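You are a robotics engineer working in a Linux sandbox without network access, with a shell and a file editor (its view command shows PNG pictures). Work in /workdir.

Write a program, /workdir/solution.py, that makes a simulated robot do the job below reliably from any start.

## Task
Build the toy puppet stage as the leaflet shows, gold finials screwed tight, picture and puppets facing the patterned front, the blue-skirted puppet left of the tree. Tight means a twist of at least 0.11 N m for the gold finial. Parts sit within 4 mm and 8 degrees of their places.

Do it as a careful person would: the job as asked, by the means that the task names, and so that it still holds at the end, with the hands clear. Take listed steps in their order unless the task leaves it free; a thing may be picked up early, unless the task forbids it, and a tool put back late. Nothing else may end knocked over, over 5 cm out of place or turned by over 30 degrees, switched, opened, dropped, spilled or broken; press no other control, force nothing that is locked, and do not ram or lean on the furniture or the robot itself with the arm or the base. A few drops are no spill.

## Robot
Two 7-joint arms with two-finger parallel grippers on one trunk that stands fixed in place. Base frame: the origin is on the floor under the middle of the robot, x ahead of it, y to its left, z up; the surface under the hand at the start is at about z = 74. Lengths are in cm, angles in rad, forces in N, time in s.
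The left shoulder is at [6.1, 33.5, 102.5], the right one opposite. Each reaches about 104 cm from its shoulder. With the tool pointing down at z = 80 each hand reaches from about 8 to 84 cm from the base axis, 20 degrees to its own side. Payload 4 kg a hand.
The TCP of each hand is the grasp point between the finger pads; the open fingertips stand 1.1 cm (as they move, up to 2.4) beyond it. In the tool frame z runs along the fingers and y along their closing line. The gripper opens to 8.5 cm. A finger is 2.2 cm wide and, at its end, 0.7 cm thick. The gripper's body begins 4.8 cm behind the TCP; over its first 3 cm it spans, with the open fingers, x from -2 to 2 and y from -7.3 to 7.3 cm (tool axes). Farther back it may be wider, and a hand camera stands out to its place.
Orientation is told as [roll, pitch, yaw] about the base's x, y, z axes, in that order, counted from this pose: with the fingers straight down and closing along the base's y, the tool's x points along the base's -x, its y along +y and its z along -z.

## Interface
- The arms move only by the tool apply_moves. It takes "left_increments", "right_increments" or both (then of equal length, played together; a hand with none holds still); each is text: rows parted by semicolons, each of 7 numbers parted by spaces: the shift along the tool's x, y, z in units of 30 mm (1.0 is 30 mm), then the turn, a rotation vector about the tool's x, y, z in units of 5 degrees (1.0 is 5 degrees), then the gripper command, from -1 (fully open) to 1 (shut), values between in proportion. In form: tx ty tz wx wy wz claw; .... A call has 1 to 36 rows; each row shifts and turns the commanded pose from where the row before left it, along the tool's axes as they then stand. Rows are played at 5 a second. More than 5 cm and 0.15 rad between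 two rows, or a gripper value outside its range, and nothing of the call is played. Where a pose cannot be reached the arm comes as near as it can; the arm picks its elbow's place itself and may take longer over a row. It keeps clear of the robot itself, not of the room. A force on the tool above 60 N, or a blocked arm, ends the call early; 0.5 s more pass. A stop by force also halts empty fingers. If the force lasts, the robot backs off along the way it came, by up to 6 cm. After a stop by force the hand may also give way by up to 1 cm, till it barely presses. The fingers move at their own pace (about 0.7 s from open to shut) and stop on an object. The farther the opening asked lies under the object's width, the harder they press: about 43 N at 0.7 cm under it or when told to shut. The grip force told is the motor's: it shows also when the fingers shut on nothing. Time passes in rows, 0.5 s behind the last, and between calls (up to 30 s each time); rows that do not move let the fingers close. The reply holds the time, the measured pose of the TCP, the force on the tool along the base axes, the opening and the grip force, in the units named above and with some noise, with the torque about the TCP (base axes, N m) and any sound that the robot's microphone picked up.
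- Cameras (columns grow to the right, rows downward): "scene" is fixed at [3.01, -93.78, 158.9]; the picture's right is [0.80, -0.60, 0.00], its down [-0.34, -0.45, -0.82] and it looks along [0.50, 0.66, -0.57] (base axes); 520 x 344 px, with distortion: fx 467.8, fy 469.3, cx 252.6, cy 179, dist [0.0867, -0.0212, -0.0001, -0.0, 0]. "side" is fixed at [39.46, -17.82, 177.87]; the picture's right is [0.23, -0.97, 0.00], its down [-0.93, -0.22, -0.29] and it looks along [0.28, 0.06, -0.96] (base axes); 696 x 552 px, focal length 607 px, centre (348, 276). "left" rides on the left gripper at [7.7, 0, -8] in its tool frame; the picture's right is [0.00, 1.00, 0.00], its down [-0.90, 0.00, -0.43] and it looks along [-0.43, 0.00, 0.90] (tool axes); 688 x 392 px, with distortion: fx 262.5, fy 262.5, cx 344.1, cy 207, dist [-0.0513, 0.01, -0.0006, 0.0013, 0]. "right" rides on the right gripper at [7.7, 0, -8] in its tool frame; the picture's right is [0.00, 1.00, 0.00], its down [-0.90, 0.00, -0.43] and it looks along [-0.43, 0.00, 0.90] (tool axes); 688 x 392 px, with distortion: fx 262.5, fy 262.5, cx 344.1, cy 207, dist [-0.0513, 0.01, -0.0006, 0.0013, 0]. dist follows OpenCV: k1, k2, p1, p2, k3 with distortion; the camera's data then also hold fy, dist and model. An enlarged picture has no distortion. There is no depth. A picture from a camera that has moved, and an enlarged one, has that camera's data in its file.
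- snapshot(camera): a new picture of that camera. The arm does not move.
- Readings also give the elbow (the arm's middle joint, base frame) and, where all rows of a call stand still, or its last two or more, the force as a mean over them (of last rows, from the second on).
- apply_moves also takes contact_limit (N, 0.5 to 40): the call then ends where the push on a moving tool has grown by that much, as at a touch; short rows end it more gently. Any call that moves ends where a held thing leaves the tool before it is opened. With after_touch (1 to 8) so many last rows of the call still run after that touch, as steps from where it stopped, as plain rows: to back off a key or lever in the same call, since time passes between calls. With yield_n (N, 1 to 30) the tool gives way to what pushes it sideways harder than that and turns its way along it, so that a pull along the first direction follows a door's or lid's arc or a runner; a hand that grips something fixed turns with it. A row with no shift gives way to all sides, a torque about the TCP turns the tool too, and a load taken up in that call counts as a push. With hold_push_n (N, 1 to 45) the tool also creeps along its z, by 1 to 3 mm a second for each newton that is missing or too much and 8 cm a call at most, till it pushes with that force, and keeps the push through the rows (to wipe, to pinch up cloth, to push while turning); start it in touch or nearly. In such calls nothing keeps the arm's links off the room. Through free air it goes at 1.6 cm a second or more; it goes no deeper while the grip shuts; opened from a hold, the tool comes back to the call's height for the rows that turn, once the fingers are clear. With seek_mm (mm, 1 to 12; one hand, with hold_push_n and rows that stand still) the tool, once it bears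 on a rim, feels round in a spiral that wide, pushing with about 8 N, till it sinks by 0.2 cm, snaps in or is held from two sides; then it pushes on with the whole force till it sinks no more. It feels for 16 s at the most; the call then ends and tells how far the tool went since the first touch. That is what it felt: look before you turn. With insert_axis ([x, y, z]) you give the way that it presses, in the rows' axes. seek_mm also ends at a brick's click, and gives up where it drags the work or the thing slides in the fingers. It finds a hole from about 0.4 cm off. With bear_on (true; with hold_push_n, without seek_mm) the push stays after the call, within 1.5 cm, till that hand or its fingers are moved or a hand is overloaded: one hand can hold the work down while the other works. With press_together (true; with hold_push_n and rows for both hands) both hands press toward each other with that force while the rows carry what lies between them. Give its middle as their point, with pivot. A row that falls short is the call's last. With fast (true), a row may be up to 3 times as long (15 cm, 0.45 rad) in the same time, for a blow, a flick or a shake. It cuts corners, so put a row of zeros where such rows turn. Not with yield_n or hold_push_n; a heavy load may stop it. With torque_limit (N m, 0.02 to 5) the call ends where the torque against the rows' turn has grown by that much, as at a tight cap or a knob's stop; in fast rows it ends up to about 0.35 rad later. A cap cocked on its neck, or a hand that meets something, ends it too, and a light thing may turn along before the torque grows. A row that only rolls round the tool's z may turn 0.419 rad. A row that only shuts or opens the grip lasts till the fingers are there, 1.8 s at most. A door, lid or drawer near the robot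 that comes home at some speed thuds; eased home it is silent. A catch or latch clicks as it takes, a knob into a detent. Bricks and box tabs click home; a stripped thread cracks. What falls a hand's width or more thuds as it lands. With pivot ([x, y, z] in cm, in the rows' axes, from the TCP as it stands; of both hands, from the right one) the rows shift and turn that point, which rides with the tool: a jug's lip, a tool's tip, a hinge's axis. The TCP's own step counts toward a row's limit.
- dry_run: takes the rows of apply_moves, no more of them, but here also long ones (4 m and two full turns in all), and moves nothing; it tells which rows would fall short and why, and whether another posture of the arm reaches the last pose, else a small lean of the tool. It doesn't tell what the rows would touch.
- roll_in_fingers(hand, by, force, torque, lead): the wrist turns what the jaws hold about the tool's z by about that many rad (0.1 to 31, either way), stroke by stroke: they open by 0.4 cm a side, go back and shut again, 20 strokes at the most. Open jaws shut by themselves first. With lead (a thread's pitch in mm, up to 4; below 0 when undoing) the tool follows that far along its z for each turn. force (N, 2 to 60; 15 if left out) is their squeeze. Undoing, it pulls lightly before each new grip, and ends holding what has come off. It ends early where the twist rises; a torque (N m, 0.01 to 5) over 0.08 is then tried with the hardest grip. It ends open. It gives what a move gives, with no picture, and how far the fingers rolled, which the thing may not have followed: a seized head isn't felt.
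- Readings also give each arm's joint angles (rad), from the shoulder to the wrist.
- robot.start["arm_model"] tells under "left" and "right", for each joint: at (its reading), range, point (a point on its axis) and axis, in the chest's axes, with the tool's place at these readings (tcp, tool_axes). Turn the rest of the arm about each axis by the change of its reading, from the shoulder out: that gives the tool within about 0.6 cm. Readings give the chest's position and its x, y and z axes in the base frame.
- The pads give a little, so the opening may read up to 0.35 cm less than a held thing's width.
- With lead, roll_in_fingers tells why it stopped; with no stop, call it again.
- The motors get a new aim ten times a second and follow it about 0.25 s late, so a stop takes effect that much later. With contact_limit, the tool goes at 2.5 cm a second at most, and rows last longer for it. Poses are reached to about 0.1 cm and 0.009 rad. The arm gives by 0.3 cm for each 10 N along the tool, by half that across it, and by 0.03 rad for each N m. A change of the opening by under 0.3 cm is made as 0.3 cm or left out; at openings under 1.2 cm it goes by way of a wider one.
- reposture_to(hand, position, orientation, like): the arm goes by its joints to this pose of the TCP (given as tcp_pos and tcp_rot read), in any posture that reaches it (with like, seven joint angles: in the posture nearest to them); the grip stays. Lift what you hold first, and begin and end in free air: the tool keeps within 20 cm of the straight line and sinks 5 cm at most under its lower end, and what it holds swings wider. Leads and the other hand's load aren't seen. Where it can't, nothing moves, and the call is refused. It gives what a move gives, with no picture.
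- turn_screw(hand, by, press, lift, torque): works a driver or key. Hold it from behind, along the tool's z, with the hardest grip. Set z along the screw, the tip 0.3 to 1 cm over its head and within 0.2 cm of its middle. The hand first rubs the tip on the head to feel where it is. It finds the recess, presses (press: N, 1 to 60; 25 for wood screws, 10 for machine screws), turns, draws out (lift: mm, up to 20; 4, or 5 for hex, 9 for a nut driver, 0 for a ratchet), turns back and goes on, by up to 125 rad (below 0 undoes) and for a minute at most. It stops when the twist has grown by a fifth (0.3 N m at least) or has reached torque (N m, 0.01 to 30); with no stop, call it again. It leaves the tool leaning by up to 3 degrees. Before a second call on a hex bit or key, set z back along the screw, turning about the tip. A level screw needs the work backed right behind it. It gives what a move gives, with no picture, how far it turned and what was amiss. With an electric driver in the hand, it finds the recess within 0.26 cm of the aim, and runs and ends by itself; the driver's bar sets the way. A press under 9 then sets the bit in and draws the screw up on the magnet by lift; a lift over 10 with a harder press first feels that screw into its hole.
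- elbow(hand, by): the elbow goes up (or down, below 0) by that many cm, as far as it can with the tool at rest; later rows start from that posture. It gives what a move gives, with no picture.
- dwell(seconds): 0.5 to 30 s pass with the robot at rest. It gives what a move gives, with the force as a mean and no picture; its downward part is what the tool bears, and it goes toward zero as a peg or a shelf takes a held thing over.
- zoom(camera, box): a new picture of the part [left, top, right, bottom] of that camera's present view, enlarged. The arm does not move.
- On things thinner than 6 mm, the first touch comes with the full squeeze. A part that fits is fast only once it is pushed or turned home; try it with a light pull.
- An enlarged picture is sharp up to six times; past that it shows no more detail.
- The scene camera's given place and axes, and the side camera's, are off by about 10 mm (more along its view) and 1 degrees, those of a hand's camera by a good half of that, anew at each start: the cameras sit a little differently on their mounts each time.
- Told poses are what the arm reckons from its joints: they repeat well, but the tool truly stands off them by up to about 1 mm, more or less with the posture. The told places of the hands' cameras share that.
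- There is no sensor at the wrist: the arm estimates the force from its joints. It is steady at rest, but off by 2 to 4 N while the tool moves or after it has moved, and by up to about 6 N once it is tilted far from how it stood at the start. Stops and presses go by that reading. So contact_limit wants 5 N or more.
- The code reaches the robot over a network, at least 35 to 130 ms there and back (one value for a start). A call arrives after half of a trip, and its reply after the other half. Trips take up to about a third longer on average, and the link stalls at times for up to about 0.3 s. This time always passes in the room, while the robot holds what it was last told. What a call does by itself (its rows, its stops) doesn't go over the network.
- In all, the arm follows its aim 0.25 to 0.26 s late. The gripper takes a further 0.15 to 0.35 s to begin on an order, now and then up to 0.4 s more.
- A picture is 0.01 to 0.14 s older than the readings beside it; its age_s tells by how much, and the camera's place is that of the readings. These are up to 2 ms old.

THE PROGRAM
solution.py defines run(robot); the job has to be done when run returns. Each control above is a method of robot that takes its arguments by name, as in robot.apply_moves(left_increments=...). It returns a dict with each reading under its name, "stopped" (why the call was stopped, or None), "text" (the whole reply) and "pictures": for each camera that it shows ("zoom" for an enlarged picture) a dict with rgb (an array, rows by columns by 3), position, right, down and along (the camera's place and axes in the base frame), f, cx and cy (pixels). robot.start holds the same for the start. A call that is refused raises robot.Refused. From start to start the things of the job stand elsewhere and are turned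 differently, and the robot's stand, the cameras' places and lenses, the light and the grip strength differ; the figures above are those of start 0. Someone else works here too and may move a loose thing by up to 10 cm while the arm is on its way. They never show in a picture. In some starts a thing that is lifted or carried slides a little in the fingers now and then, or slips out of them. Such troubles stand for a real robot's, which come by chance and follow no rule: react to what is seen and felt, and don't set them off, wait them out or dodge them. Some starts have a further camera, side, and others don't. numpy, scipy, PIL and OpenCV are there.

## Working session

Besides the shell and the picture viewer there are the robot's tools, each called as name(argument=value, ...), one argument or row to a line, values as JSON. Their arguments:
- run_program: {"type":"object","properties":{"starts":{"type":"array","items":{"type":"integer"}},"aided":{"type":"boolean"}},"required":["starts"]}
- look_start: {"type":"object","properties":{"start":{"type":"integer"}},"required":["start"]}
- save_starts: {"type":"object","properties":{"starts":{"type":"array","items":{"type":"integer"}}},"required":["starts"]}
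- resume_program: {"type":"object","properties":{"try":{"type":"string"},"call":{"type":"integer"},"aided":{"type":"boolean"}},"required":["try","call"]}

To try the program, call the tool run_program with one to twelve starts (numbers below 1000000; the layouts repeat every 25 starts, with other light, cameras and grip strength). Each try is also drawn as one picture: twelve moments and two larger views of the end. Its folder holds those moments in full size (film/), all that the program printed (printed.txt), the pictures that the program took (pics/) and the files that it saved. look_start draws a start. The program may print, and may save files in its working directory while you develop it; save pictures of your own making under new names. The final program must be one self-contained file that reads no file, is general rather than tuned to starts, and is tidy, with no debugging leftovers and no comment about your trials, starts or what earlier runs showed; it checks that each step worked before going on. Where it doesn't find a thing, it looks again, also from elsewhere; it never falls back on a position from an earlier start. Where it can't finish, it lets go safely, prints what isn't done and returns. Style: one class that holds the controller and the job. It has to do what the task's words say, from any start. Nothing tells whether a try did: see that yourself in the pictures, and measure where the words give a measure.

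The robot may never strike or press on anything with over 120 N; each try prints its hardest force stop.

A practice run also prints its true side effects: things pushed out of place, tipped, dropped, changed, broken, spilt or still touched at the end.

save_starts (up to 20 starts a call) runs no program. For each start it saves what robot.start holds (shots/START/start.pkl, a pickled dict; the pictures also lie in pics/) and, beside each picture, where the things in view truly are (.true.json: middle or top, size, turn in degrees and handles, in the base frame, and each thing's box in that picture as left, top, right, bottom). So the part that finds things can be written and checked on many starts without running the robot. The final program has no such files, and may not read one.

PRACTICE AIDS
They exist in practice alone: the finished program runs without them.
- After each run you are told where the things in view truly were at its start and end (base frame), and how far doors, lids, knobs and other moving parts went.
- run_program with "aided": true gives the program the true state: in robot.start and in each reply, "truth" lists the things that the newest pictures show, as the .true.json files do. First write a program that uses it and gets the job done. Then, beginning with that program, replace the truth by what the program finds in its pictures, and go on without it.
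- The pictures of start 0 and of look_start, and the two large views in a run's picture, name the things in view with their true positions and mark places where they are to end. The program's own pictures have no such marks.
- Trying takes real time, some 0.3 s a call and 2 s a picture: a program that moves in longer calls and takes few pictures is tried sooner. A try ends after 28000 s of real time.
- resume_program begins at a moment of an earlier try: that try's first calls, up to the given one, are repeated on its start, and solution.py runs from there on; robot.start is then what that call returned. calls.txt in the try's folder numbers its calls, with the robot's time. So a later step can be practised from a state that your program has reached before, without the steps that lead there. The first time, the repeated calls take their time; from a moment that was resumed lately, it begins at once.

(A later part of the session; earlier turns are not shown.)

```bash
cd /workdir/work; cat devrun.py; cat off.py; cat ov.py; cat mock.py; cat mk.sh
```

```text
"""development wrapper: logs, overlays, truth comparison, checkpoints"""
import os
os.environ['OMP_NUM_THREADS']=os.environ['OPENBLAS_NUM_THREADS']='1'
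import sys,time,pickle,traceback,functools
import stage
from off import *
cv2.setNumThreads(1)
B=None; OVERLAY=True; _fit=stage.fit
def rel(T):
    f=B.parts['floor'].pose; T=T if f is None else inv(f)@T
    return '%s %s'%(T[:3,3].round(2),np.degrees(turn_of(T)).round(1))
def vs_truth(p):
    if not B.truth or p.pose is None: return ''
    c=place(p.pose,p.form.middle); best=None
    for t in B.truth:
        if KIND.get(t['name'],[0])[0]==p.kind:
            d=c-np.array(t['centre'])
            if best is None or norm(d)<norm(best[0]): best=d,t
    if not best: return ' (no truth)'
    d,t=best; return ' err %s yaw %.0f tilt %.0f/%s'%(d.round(2),(np.degrees(heading(p.pose))-t['yaw']-90+90)%180-90,np.degrees(np.arccos(min(1,p.pose[2,2]))),t['tilt'])
def fit(freedoms,views,parts,*a,**k):
    before={p.name:p.pose.copy() for g,_,_ in freedoms for p in g}; t=time.process_time(); r=_fit(freedoms,views,parts,*a,**k)
    who=traceback.extract_stack()[-2].name; heads=[]
    for g,_,_ in freedoms:
        p=g[0] if len(g)==1 else next((q for q in g if q.base is None),g[0])
        if p not in heads: heads.append(p)
    for p in heads:
        m=p.form.middle; B.say('fit/%s %s: fit %.2f seen %.0f moved %s %s%s'%(who,p.name,p.fit,p.seen,(place(p.pose,m)-place(before[p.name],m)).round(2),np.degrees(turn_of(p.pose@inv(before[p.name]))).round(1),vs_truth(p)))
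    if OVERLAY:
        ims=[]
        for v in views:
            v.rgb=np.uint8(np.clip(v.image*B.grey[v.hand],0,255)); ims.append(draw(v,[p for p in parts if in_view(p,v)],parts)); del v.rgb
        H=max(i.shape[0] for i in ims); W=max(i.shape[1] for i in ims); ims=[np.pad(i,((0,H-i.shape[0]),(0,W-i.shape[1]),(0,0))) for i in ims]; cols=2 if len(ims)<5 else 3
        while len(ims)%cols and len(ims)>1: ims.append(ims[0]*0)
        cv2.imwrite('o%03d_%s_%s.jpg'%(B.n,who,heads[0].name.replace(' ','_')),np.vstack([np.hstack(ims[i:i+cols]) for i in range(0,len(ims),cols)]),[1,85])
    return r
stage.fit=fit
class Stop(BaseException): pass
class Dev(StageBuilder):
    n=0; truth=None; depth=0; STOP=None; VERB=True
    def say(s,*a): print('%3d %6.1f %s'%(s.n,s.state['time'],' '*s.depth),*a,flush=True)
    def call(s,control,**k):
        s.n+=1
        try: return super().call(control,**k)
        finally:
            r=s.state
            if r.get('truth'): s.truth=r['truth']['things'] if isinstance(r['truth'],dict) else r['truth']
            extra=[l for l in r['text'].split('\n') if l and not l.startswith(('left','right','chest','time','truth','picture')) and 'picture' not in l]
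            if control!='zoom' and (r['stopped'] or extra): s.say('  >',control,r['stopped'],extra if not r['stopped'] else [e for e in extra if r['stopped'] not in e],*[(h,r[h+'_ft_force']) for h in HANDS if h+'_increments' in k])
    def save(s,tag):
        d={k:v for k,v in vars(s).items() if k!='robot'}; d['state']={k:v for k,v in s.state.items() if k!='pictures'}
        pickle.dump(d,open('c%03d_%s.pkl'%(s.n,tag.replace(' ','_')),'wb'))
def traced(name,after=None,save=False):
    f=getattr(StageBuilder,name,None)
    if f is None: return
    def g(s,*a,**k):
        tag=' '.join(x if isinstance(x,str) else x.name for x in a if isinstance(x,str) or hasattr(x,'name'))
        if save:
            s.save(name+'_'+tag)
            if s.STOP==name+' '+tag: raise Stop()
        if not after: s.say(name,tag)
        s.depth+=1
        try: r=f(s,*a,**k)
        finally: s.depth-=1
        if after: s.say(name,tag,after(s,r,*a))
        return r
    setattr(Dev,name,g)
def tips(s,r,hand,part,*a):
    F=s.parts['floor'].pose[:3,:3]; return 'tips-mouths %s part %s force %s'%(((place(part.pose,part.use.tips)-s.mouths(part))@F).round(2).tolist(),rel(part.pose),s.state[hand+'_ft_force'])
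for n in('install','screw','recover','finish'): traced(n,save=True)
for n in('enter','lower','release','park','unwind','find','pick','rescue'): traced(n)
traced('measure',tips)
traced('choose_grip',lambda s,r,p,*a:'%s cost %.1f at %s z %s x %s'%(r.hand,r.cost,r.grip.pose[:3,3].round(1),r.grip.pose[:3,2].round(2),r.grip.pose[:3,0].round(1)))
traced('set_jaws',lambda s,r,h,o:'%.2f -> %.2f %s'%(o,s.state[h+'_opening'],s.state[h+'_ft_force']))
traced('watch',lambda s,r,h,spots,*a:(lambda d:'az %.0f el %.0f d %.0f'%(np.degrees(np.arctan2(d[1],d[0])),np.degrees(np.arcsin(d[2]/norm(d))),norm(d)))(s.camera(h)[:3,3]-np.vstack(spots).mean(0)))
traced('check',lambda s,r,h,p:'off %s'%(lambda D:(D[:3,3].round(2),np.degrees(turn_of(D)).round(1)))(inv(s.parts['floor'].pose@p.seat)@p.pose).__repr__())
def start(robot,checkpoint=None,stop=None,cls=Dev):
    global B
    if checkpoint:
        import glob
        B=cls.__new__(cls); vars(B).update(pickle.load(open(glob.glob('/workdir/runs/'+checkpoint+'*')[0],'rb'))); B.robot=robot; B.state=robot.start; B.depth=0
        for p in B.parts.values(): p.form=SHAPES[p.kind]; p.use=HANDLING.get(p.kind)
    else: B=cls(robot)
    B.STOP=stop; return B
def guarded(f,*a):
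    t=time.time()
    try: f(*a)
    except Stop: B.say('stop')
    except Exception: traceback.print_exc(file=sys.stdout)
    import resource
    B.say('end: cpu %.0f s, real %.0f s, mem %d MB'%(time.process_time(),time.time()-t,resource.getrusage(0).ru_maxrss/1024))
"""offline helpers"""
import pickle,json,time,sys
from stage import *
np.set_printoptions(precision=3,suppress=True,linewidth=160)
KIND={'stage floor':('floor',1.2),'grooved stage post':('post',-8.05),'black trestle':('trestle',-1.25),'painted backdrop':('backdrop',-7.4),'carved gable':('gable',-2.7),'green banana trunk':('trunk',0),'blue-skirted little puppet':('blue puppet',-3.5),'red-faced little puppet':('red puppet',-3.5),'leaf-shaped tree':('tree',-3.8),'gold finial':('finial',-1.45),'figure holder':('figure holder',1.1),'post holder':('post holder',1.1)}
def true_parts(things):
    out=[]
    for t in things:
        if t['name'] in KIND:
            k,dz=KIND[t['name']]; T=pose(np.array(t['centre'])+dz*Z,turn(np.radians(t['yaw']+90)*Z))
            if k=='post': T=T@pose((0,0,0),turn(np.pi*Z))
            if k in('finial','gable'): T[2,3]=t['foot_top_z'][0]
            if k in('post','trestle'): T[2,3]=t['foot_top_z'][0]+1.7
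            out.append(Record(name=k,kind=k,form=SHAPES[k],pose=T,fit=0,tilt=t['tilt']))
    return out
def layout(s):
    import glob
    seen=[];
    for f in glob.glob('/workdir/shots/%d/pics/*.true.json'%(s%25)):
        for t in json.load(open(f))['things']:
            if not any(t['name']==u['name'] and t['centre']==u['centre'] for u in seen): seen.append(t)
    P=true_parts(seen); by=lambda k:[p for p in P if p.kind==k]
    if not by('post holder'):
        T=by('trestle')[0].pose.copy(); T[:3,3]=np.mean([p.pose[:3,3] for p in by('post')+by('trestle')],0); P.append(Record(name='post holder',kind='post holder',form=SHAPES['post holder'],pose=T,fit=0))
    if not by('figure holder'):
        T=by('backdrop')[0].pose@pose((-6,0,1.8)); P.append(Record(name='figure holder',kind='figure holder',form=SHAPES['figure holder'],pose=T,fit=0))
    return sorted(P,key=lambda p:(list(SHAPES).index(p.kind),p.pose[1,3]))
def mkview(p,hand,grey=None,opening=(8.5,8.5),delta=None):
    rgb=p['rgb']
    if 'dist' in p: rgb=cv2.undistort(rgb,np.array([[p['f'],0,p['cx']],[0,p['f'],p['cy']],[0,0,1]]),np.array(p['dist']))
    R=Rotation.from_matrix(np.c_[p['right'],p['down'],p['along']]).as_matrix()
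    v=Record(hand=hand,pose=pose(p['position'],R),f=p['f'],cx=p['cx'],cy=p['cy'],maps=None,rgb=rgb)
    if delta is not None: v.pose=v.pose@nudge(delta)
    balls=[]
    for h,w in zip(HANDS,opening):
        b=hand_balls(w); b[:,:3]=place(pose(*p['tcp'][h]),b[:,:3]); balls.append(b)
    v.cover=robot_cover(v,np.vstack(balls),rgb.shape[:2])
    if grey is None:
        r,c,s=pixels(v,grid(np.arange(52,80,1),np.arange(-50,35,1),[74])); px=rgb[r[s],c[s]].astype(float)
        sat=np.ptp(np.log(px+10),axis=1); grey=np.median(px[sat<np.median(sat)],0)
    v.grey=grey; v.image=(rgb/grey).astype(np.float32); return v
def draw(v,parts,allparts=None,scale=1,cover=False):
    im=cv2.resize(v.rgb[...,::-1],None,fx=scale,fy=scale,interpolation=cv2.INTER_CUBIC)
    if cover:
        m=cv2.resize(np.isfinite(v.cover).astype(np.uint8),None,fx=scale,fy=scale); cv2.drawContours(im,cv2.findContours(m,cv2.RETR_LIST,cv2.CHAIN_APPROX_NONE)[0],-1,(255,0,255),1)
    for p in parts:
        l=outline(p,v,allparts or parts); c,r,_=project(v,l.points)
        for a,b in zip(c,r): cv2.circle(im,(int(((a+.5)*scale-.5)*16),int(((b+.5)*scale-.5)*16)),14,(255,255,0),-1,cv2.LINE_AA,4)
    return im[::-1,::-1].copy() if v.pose[2,1]>0 or (abs(v.pose[2,1])<.3 and v.pose[0,1]>0) else im
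def sheet(ims,cols,out='m.png'):
    H=max(i.shape[0] for i in ims); W=max(i.shape[1] for i in ims); ims=[np.pad(i,((0,H-i.shape[0]),(0,W-i.shape[1]),(0,0))) for i in ims]
    while len(ims)%cols: ims.append(ims[0]*0)
    cv2.imwrite('/workdir/work/'+out,np.vstack([np.hstack(ims[i:i+cols]) for i in range(0,len(ims),cols)]))
L=lambda f:pickle.load(open('/workdir/runs/'+f+'.pkl','rb'))
import glob
def ckpt(name):
    return Record(**pickle.load(open(sorted(glob.glob('/workdir/runs/'+name+'*'))[0],'rb')))
def loadview(run,n,hand=None,c=None,opening=8.5):
    p=json.load(open('/workdir/runs/%s/pics/%03d_zoom.json'%(run,n))); rgb=cv2.imread('/workdir/runs/%s/pics/%03d_zoom.png'%(run,n))[...,::-1].copy()
    f='/workdir/runs/%s/views/%03d.pkl'%(run,n)
    if os.path.exists(f):
        v=pickle.load(open(f,'rb')); v.cover=cv2.resize(np.float32(v.cover),rgb.shape[1::-1],interpolation=cv2.INTER_NEAREST); v.rgb=rgb; v.image=np.float32(rgb/v.grey); return v
    v=Record(hand=hand,pose=camera_of(p)@c.mounts[hand],f=p['f'],cx=p['cx'],cy=p['cy'],maps=None,rgb=rgb)
    v.cover=robot_cover(v,carried(hand_balls(opening),camera_of(p)@inv(c.lenses[hand].mount))[0],rgb.shape[:2]); v.image=np.float32(rgb/c.grey[hand]); return v
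import os
import cv2,glob,numpy as np,sys
run=sys.argv[1]; w=1376; ims=[cv2.imread(f) for k in sys.argv[2:] for f in sorted(glob.glob('/workdir/runs/%s/o%s*'%(run,k)))[-1:]]
ims=[cv2.resize(i,(w,int(i.shape[0]*w/i.shape[1])),interpolation=cv2.INTER_AREA) if i.shape[1]>w else i for i in ims]
rows=[]
for i in ims:
    if rows and rows[-1].shape[1]+i.shape[1]<=w and rows[-1].shape[0]==i.shape[0]: rows[-1]=np.hstack([rows[-1],i])
    else: rows.append(i)
cv2.imwrite('/workdir/work/m.png',np.vstack([np.pad(i,((0,0),(0,w-i.shape[1]),(0,0))) for i in rows]))
"""kinematic mock: checks planning on all layouts without pictures"""
import sys,time,copy,traceback
from off import *
import stage
class Fake:
    def __init__(s,n):
        s.start=pickle.load(open('/workdir/shots/%d/start.pkl'%n,'rb')); st=s.start
        chest=pose(st['chest position'],np.transpose(st['chest axes']))
        s.arms={h:arm_of(st['arm_model'][h],chest) for h in HANDS}; s.q={h:np.array(st[h+'_joint angles']) for h in HANDS}
        s.cmd={h:forward(s.arms[h],s.q[h])[0] for h in HANDS}; s.open={h:8.5 for h in HANDS}; s.t=0; s.width={h:0 for h in HANDS}; s.calls=0; s.worst=0; s.elbows=0; s.reps=0; s.wide={h:Record(**{**vars(a),'low':a.low-.1,'high':a.high+.1}) for h,a in s.arms.items()}
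    def reply(s,stopped=None):
        r=dict(stopped=stopped,time=s.t,text='')
        for h in HANDS:
            T=forward(s.arms[h],s.q[h])[0]; r[h+'_tcp_pos']=T[:3,3]; r[h+'_tcp_rot']=Rotation.from_matrix(T[:3,:3]@TOOL_DOWN).as_euler('xyz'); r[h+'_joint angles']=s.q[h].copy(); r[h+'_opening']=s.open[h]; r[h+'_torque']=[0,0,0]
        return r
    def elbow(s,hand,by):
        a=s.arms[hand]; q=s.q[hand]; s.t+=2; s.elbows+=1
        z0=forward(a,q)[1][3,2]
        for _ in range(200):
            if forward(a,q)[1][3,2]>z0+by: break
            T,P,A=forward(a,q); J=np.c_[np.cross(A,T[:3,3]-P),30*A].T; n=np.linalg.svd(J)[2][-1]*.02
            up=[forward(a,q+k*n)[1][3,2]-P[3,2] for k in(1,-1)]
            if max(up)<.002: break
            t=follow(a,q+n*(1 if up[0]>up[1] else -1),[s.cmd[hand]])
            if t is None or (np.minimum(t[-1]-a.low,a.high-t[-1])<.07).any(): break
            q=t[-1]
        s.q[hand]=q; return s.reply()
    def reposture_to(s,hand,position,orientation,like):
        s.t+=15; s.reps+=1; s.q[hand]=np.array(like); s.cmd[hand]=forward(s.arms[hand],s.q[hand])[0]; return s.reply()
    def apply_moves(s,**kw):
        s.calls+=1
        for h in HANDS:
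            if h+'_increments' not in kw: continue
            rows=[np.array(r.split(),float) for r in kw[h+'_increments'].split(';')]; assert len(rows)<=36
            for r in rows:
                assert norm(r[:3])*3<=5 and np.radians(norm(r[3:6])*5)<=(.419 if norm(r[3:5])<1e-4 else .15),r
                goal=s.cmd[h]@pose(r[:3]*3,turn(np.radians(r[3:6]*5))); tr=follow(s.wide[h],s.q[h],line(s.cmd[h],goal,.6,.025)+[goal])
                if tr is None: print('   !! falls short',h,s.q[h]); return s.reply()
                s.q[h]=tr[-1]; s.cmd[h]=goal; s.t+=max(.2,norm(r[:3])*3/2.5 if 'contact_limit' in kw else 0); s.worst=max(s.worst,strain(s.arms[h],s.q[h]))
                w=max((1-r[6])/2*8.5,s.width[h]); 
                if abs(w-s.open[h])>.3 and len(rows)==1: s.t+=.8
                s.open[h]=w
        s.t+=.65; return s.reply()
class Mock(StageBuilder):
    def __init__(s,n):
        super().__init__(Fake(n)); s.n=n; s.state=s.robot.reply(); s.bias={h:np.zeros(3) for h in HANDS}; s.pics=0; s.log=[]
        P=layout(n); by=lambda k:[p.pose for p in P if p.kind==k]; T={k:by(k)[0] for k in('floor','post holder','figure holder','gable','trunk')}
        T['right finial'],T['left finial']=by('finial'); rng=np.random.default_rng(n)
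        T['leaflet']=T['floor']@pose((rng.uniform(14,17),rng.uniform(-3,3),-2.4),turn(rng.uniform(-.15,.15)*Z)); s.T=T
    def photo(s,hand,points=None): s.pics+=1; return Record(hand=hand,pose=s.camera(hand))
    def search(s,part,views,places): part.pose=s.T[part.name].copy(); part.fit=1; return True
    def orient(s,part,views):
        if part.name in PACKINGS:
            for n,k in PACKINGS[part.name][0].items(): s.parts[n].pose,s.parts[n].base=part.pose@k,part.name
    def spot(s,hand,part,*a): s.pics+=1
    def choose_grip(s,part):
        t=time.process_time(); p=super().choose_grip(part); s.robot.width[p.hand]=p.grip.width
        T=s.entry(part,p.spin)@p.grip.pose; T=inv(s.parts['floor'].pose)@T
        s.log.append('%-13s %-5s cost %4.1f at %s z %s cam %s  %.1fs'%(part.name,p.hand,p.cost,p.grip.pose[:3,3].round(1),T[:3,2].round(2),T[:3,0].round(1),time.process_time()-t)); return p
    def watch(s,hand,spots,earlier=(),**k):
        t=time.process_time(); t0=s.robot.t; super().watch(hand,spots,earlier,**k); d=s.camera(hand)[:3,3]-np.vstack(spots).mean(0)
        s.log.append('      watch %s az %4.0f el %2.0f d %2.0f seen %s own %d  %.1fs cpu %.1f'%(hand,np.degrees(np.arctan2(d[1],d[0])),np.degrees(np.arcsin(d[2]/norm(d))),norm(d),[round(s.visible(hand,s.camera(hand)[:3,3],m,s.robot_balls(OTHER[hand])),2).item() for m in spots],len(earlier),s.robot.t-t0,time.process_time()-t))
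    def check(s,hand,part):
        part.base='floor'; part.pose=s.parts['floor'].pose@part.seat
    def release(s,hand,*a):
        s.robot.width[hand]=0; super().release(hand,*a)
def nofit(freedoms,*a,**k):
    for g,_,_ in freedoms:
        for p in g: p.fit=1; p.seen=20
stage.fit=nofit; stage.match=lambda form,views,frames,*a,**k:(0,frames[len(frames)//2]); stage.template=lambda *a,**k:0; stage.agreement=lambda *a:[1]
if __name__=='__main__':
    for n in eval(sys.argv[1]):
        t=time.process_time(); m=Mock(n); err=''
        try: m.build()
        except Exception as e: err=repr(e)+' '+'<'.join(f.name for f in traceback.extract_tb(e.__traceback__)[::-1])+(traceback.format_exc() if not isinstance(e,RuntimeError) else '')
        if len(sys.argv)>2: print('\n'.join(m.log))
        print(n,'sim %.0f s, calls %d pics %d cpu %.0f strain %.1f elbows %d reps %d'%(m.robot.t,m.robot.calls,m.pics,time.process_time()-t,m.robot.worst,m.robot.elbows,m.robot.reps),sum(p.done for p in m.parts.values()),err,m.log[-1] if err and m.log else '',flush=True)
#!/bin/sh
cd /workdir/work; python - <<'PY'
import glob
open('stage.py','w').write('\n\n'.join(open(f).read().strip('\n')+'\n' for f in sorted(glob.glob('src/*.py'))).replace('\n\n\n    # ----','\n\n    # ----'))
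PY
```

```bash
cd /workdir/work; cat t.py; echo ------; cat t2.py; ls /workdir/runs; ls /workdir/runs/020_start0/*.pkl; tail -60 /workdir/runs/020_start0/printed.txt
```

```text
from off import *
c=ckpt('020_start0/c079')
for a,b in((36,37),(64,65),(75,76),(86,87)):
  V=[loadview('020_start0',a,'left',c),loadview('020_start0',b,'right',c)]
  for k in('floor','leaflet','post holder','figure holder','gable','trunk','finial'):
    form=SHAPES[k]; t=time.time(); places=grid(np.arange(40,96,1.0),np.arange(-66,44,1.0),[74]); part=Record(name=k,form=form); out=[]
    rest=pose(-form.low[:,2].min()*Z)
    for fr in likely_places(form,V,rest,places,3):
        frames=[about(fr[:3,3],y*Z)@fr for y in (spaced(2*np.pi/form.turns,np.pi/form.turns) if form.turns>1 else [0])]
        sc,fr=match(form,V,frames,grid(*[spaced(1.5+.12*form.radius,form.grain)]*2,[0]),Z)
        g=trial(part,fr,(fr,SLIDING),V,[],(1.2,.6)); out.append('%.2f %.2f (%.0f %.0f %.0f)'%(g.score,g.fit,*g.pose[:2,3],np.degrees(heading(g.pose))))
    print('%-13s'%k,' | '.join(out),'%.1fs'%(time.time()-t))
  print()
------
from mock import *
class D(Mock):
    def call(s,c,**k):
        r=super().call(c,**k)
        if c=='elbow': print('   elbow',k['hand'],s.joints(k['hand']))
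        return r
    def travel(s,hand,goals,*a,**k):
        t=s.robot.t; super().travel(hand,goals,*a,**k); T=s.tool(hand)
        print('%-5s %-10s %4.1fs'%(hand,traceback.extract_stack()[-2].name,s.robot.t-t),s.joints(hand).round(1),T[:3,3].round(),T[:3,2].round(1),T[:3,0].round(1),'span %.0f strain %.1f'%(norm(wrist_of(s.arms[hand],T)),strain(s.arms[hand],s.joints(hand))))
m=D(int(sys.argv[1]))
try: m.build()
except RuntimeError as e: print(e,m.log[-1])
003_start0
004_start0
005_start0
006_start0
007_start0
008_start0
009_start0
010_start0
011_start0
012_start0
013_start0
014_start0
015_start0
016_start1
016_start12
016_start3
016_start7
017_start0
018_start0
019_start0
019_start1
020_start0
/workdir/runs/020_start0/c079_install_right_post.pkl
/workdir/runs/020_start0/c127_install_left_post.pkl
/workdir/runs/020_start0/c168_install_backdrop.pkl
/workdir/runs/020_start0/c268_install_gable.pkl
/workdir/runs/020_start0/c322_install_right_finial.pkl
/workdir/runs/020_start0/c358_install_left_finial.pkl
285  342.2    set_jaws right 0.00 -> 1.39 [-1.2, -1.0, 1.6]
289  351.3    watch left az 150 el 28 d 30
293  355.1    watch left az -165 el 15 d 29
296  355.1    fit/measure gable: fit 0.78 seen 218 moved [ 0.09 -0.01  0.01] [ 0.3  2.2 -0.1] err [ 0.07 -0.19 -0.04] yaw -1 tilt 2/0
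296  355.1    fit/measure floor: fit 0.87 seen 148 moved [-0.02 -0.02  0.02] [-0. -0.  0.] err [ 0.04 -0.1  -0.14] yaw -0 tilt 0/0
296  355.1    fit/measure left post: fit 0.68 seen 123 moved [-0.   -0.02  0.01] [-0.  -0.2  3. ] err [ 0.09 -0.12 -0.03] yaw 2 tilt 0/0
296  355.1    fit/measure right post: fit 0.71 seen 110 moved [-0.    0.01  0.02] [ 0.1 -0.2 -5.6] err [-0.03 -0.14 -0.07] yaw -3 tilt 0/0
296  355.1   measure right gable tips-mouths [[0.02, -0.18, 2.92], [-0.03, 0.06, 3.01]] part [ 4.2  -0.08 20.81] [-0.1  2.1 -0.1] force [-2.0, -1.8, 0.3]
296  355.1   enter right gable
307  365.5     fit/measure gable: fit 0.80 seen 111 moved [-0.02  0.01 -0.01] [0.1 0.3 0. ] err [ 0.08 -0.17 -0.04] yaw -1 tilt 2/3
307  365.5     fit/measure floor: fit 0.87 seen 75 moved [-0.03  0.    0.  ] [-0. -0. -0.] err [ 0.01 -0.1  -0.14] yaw -1 tilt 0/0
307  365.5     fit/measure left post: fit 0.63 seen 65 moved [-0.02  0.01 -0.  ] [  0.   -0.2 -10.1] err [ 0.07 -0.11 -0.13] yaw -8 tilt 0/0
307  365.5     fit/measure right post: fit 0.70 seen 61 moved [-0.07 -0.02  0.01] [ 0.  -0.2 -0.7] err [-0.1  -0.15 -0.06] yaw -4 tilt 1/0
307  365.5    measure right gable tips-mouths [[0.02, 0.01, -0.38], [0.03, 0.32, 0.49]] part [ 4.19  0.14 17.9 ] [-1.9  0.1 -0. ] force [-2.2, -1.3, 0.6]
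312  369.6     fit/measure gable: fit 0.81 seen 101 moved [-0.03 -0.03  0.03] [ 0.   0.3 -0.1] err [ 0.03 -0.2   0.01] yaw -1 tilt 2/3
312  369.6     fit/measure floor: fit 0.87 seen 78 moved [ 0.01 -0.02  0.  ] [ 0.  0. -0.] err [ 0.02 -0.12 -0.14] yaw -1 tilt 0/0
312  369.6     fit/measure left post: fit 0.69 seen 63 moved [-0.01 -0.04 -0.  ] [  0.4   0.1 -11.4] err [ 0.05 -0.05 -0.14] yaw -20 tilt 0/0
312  369.6     fit/measure right post: fit 0.70 seen 57 moved [-0.   -0.03 -0.  ] [-0.  -0.1 -0.9] err [-0.1  -0.18 -0.06] yaw -5 tilt 1/0
312  369.6    measure right gable tips-mouths [[0.01, -0.22, -1.32], [-0.0, 0.01, -0.46]] part [ 4.15 -0.17 16.95] [-2.   0.3 -0.1] force [-1.8, -0.8, -0.2]
312  369.6   lower right gable
318  374.7     fit/measure gable: fit 0.76 seen 99 moved [-0.01 -0.01  0.01] [ 0.  -0.1  0. ] err [-0.   -0.2   0.02] yaw -1 tilt 0/3
318  374.7     fit/measure floor: fit 0.87 seen 83 moved [-0.02 -0.01  0.  ] [0. 0. 0.] err [-0.   -0.12 -0.13] yaw -0 tilt 0/0
318  374.7     fit/measure left post: fit 0.70 seen 58 moved [-0.03  0.03  0.01] [-0.1  0.1 -0.8] err [ 0.03 -0.12 -0.03] yaw -21 tilt 0/0
318  374.7     fit/measure right post: fit 0.74 seen 48 moved [-0.02  0.02 -0.01] [-0.1 -0.1  0.7] err [-0.13 -0.27 -0.07] yaw -4 tilt 1/0
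318  374.7    measure right gable tips-mouths [[-0.02, -0.06, -2.68], [0.06, 0.17, -2.69]] part [ 4.14  0.03 15.16] [ 0.1 -0.1 -0. ] force [-2.2, -0.7, 4.2]
318  374.7   release right
319  376.6    set_jaws right 2.70 -> 2.67 [-2.1, -0.5, 1.2]
322  379.4    fit/check gable: fit 0.75 seen 166 moved [ 0.04  0.04 -0.03] [-0.1 -0.1  0. ] err [-0.06 -0.16 -0.02] yaw -1 tilt 0/0
322  379.4    fit/check floor: fit 0.84 seen 238 moved [0.03 0.02 0.  ] [0.  0.1 0. ] err [ 0.03 -0.11 -0.13] yaw -0 tilt 0/0
322  379.4   check right gable off (array([-0.07,  0.05,  0.13]), array([-0. , -0.2, -0. ]))
322  379.4  install right finial
322  379.4   pick right finial
322  379.4    choose_grip right finial right cost 3.9 at [-0.9  0.   3. ] z [ 0.5   0.   -0.87] x [-0.9  0.  -0.5]
322  379.4    park left
326  391.6    fit/spot right finial: fit 0.68 seen 9 moved [-0.11  0.35 -0.03] [0.  0.  0.5] err [ 0.09  0.42 -0.16] yaw 56 tilt 0/0
328  393.9    fit/spot right finial: fit 0.72 seen 9 moved [ 0.02  0.05 -0.02] [0.  0.  4.2] err [ 0.12  0.48 -0.17] yaw 60 tilt 0/0
333  401.2    set_jaws right 0.00 -> 2.52 [-2.7, -1.2, 1.3]
338  412.9    watch left az 76 el 43 d 30
341  416.7    watch left az 135 el 29 d 30
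343  416.7    fit/measure right finial: fit 0.64 seen 29 moved [ 0.02 -0.19 -0.06] [13.8 -1.8 -0.1] err [ 0.02 -0.23 -0.07] yaw -59 tilt 3/0
343  416.7    fit/measure floor: fit 0.71 seen 44 moved [ 0.03 -0.02 -0.06] [0.3 0.3 0.1] err [ 0.05 -0.13 -0.19] yaw -0 tilt 1/0
343  416.7    fit/measure right post: fit 0.75 seen 25 moved [ 0.12 -0.04 -0.11] [0.3 0.4 3.8] err [ 0.03 -0.29 -0.17] yaw -0 tilt 0/0
343  416.7   measure right right finial tips-mouths [[-0.29, -0.78, 3.32]] part [  3.84 -13.39  21.19] [-2.7  2.6 89.9] force [-1.6, -1.8, 1.0]
343  416.7   enter right right finial
350  424.9     fit/measure right finial: fit 0.58 seen 10 moved [-0.05 -0.08 -0.31] [ 0.8 -0.3 -0. ] err [-0.   -0.09  0.04] yaw -60 tilt 7/0
350  424.9     fit/measure floor: fit 0.58 seen 19 moved [0.06 0.05 0.01] [-0.  -0.   0.1] err [ 0.11 -0.07 -0.18] yaw -0 tilt 0/0
350  424.9     fit/measure right post: fit 0.54 seen 9 moved [ 0.06  0.15 -0.  ] [-0.5 -0.   0.3] err [ 0.09 -0.14 -0.28] yaw 0 tilt 0/0
350  424.9    measure right right finial tips-mouths [[-0.05, -0.25, -0.46]] part [  4.05 -12.7   17.38] [-5.9  5.7 89.5] force [-2.0, -1.3, 0.5]
350  424.9   lower right right finial
354  429.0     fit/measure right finial: fit 0.59 seen 11 moved [ 0.02 -0.07 -0.09] [-1.   0.3 -0. ] err [-0.05 -0.19 -0.06] yaw -58 tilt 1/0
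354  429.0     fit/measure floor: fit 0.00 seen 0 moved [-0.01  0.08  0.01] [-0.  0. -0.] err [ 0.1   0.01 -0.17] yaw -0 tilt 0/0
354  429.0     fit/measure right post: fit 0.56 seen 9 moved [-0.03  0.1  -0.01] [-0.1 -0.  -0.2] err [ 0.06 -0.14 -0.28] yaw 2 tilt 0/0
354  429.0    measure right right finial tips-mouths [[0.06, -0.19, -0.57]] part [  4.13 -12.62  17.25] [-1.   0.6 89.8] force [-4.1, -2.8, 7.0]
354  429.0   release right
355  431.2    set_jaws right 3.90 -> 3.89 [-3.1, -2.0, 1.6]
358  433.8    fit/check right finial: fit 0.62 seen 18 moved [-0.01 -0.    0.01] [1.  1.2 0.2] err [ 0.04 -0.09 -0.06] yaw -57 tilt 2/0
358  433.8    fit/check floor: fit 0.67 seen 20 moved [ 0.01 -0.   -0.  ] [ 0. -0. -0.] err [ 0.11  0.   -0.18] yaw -0 tilt 0/0
358  433.8   check right right finial off (array([-0.1 , -0.08,  0.67]), array([-0.3,  1.1, -0. ]))
358  433.8  stop
358  433.8  end: cpu 39 s, real 595 s, mem 250 MB
```

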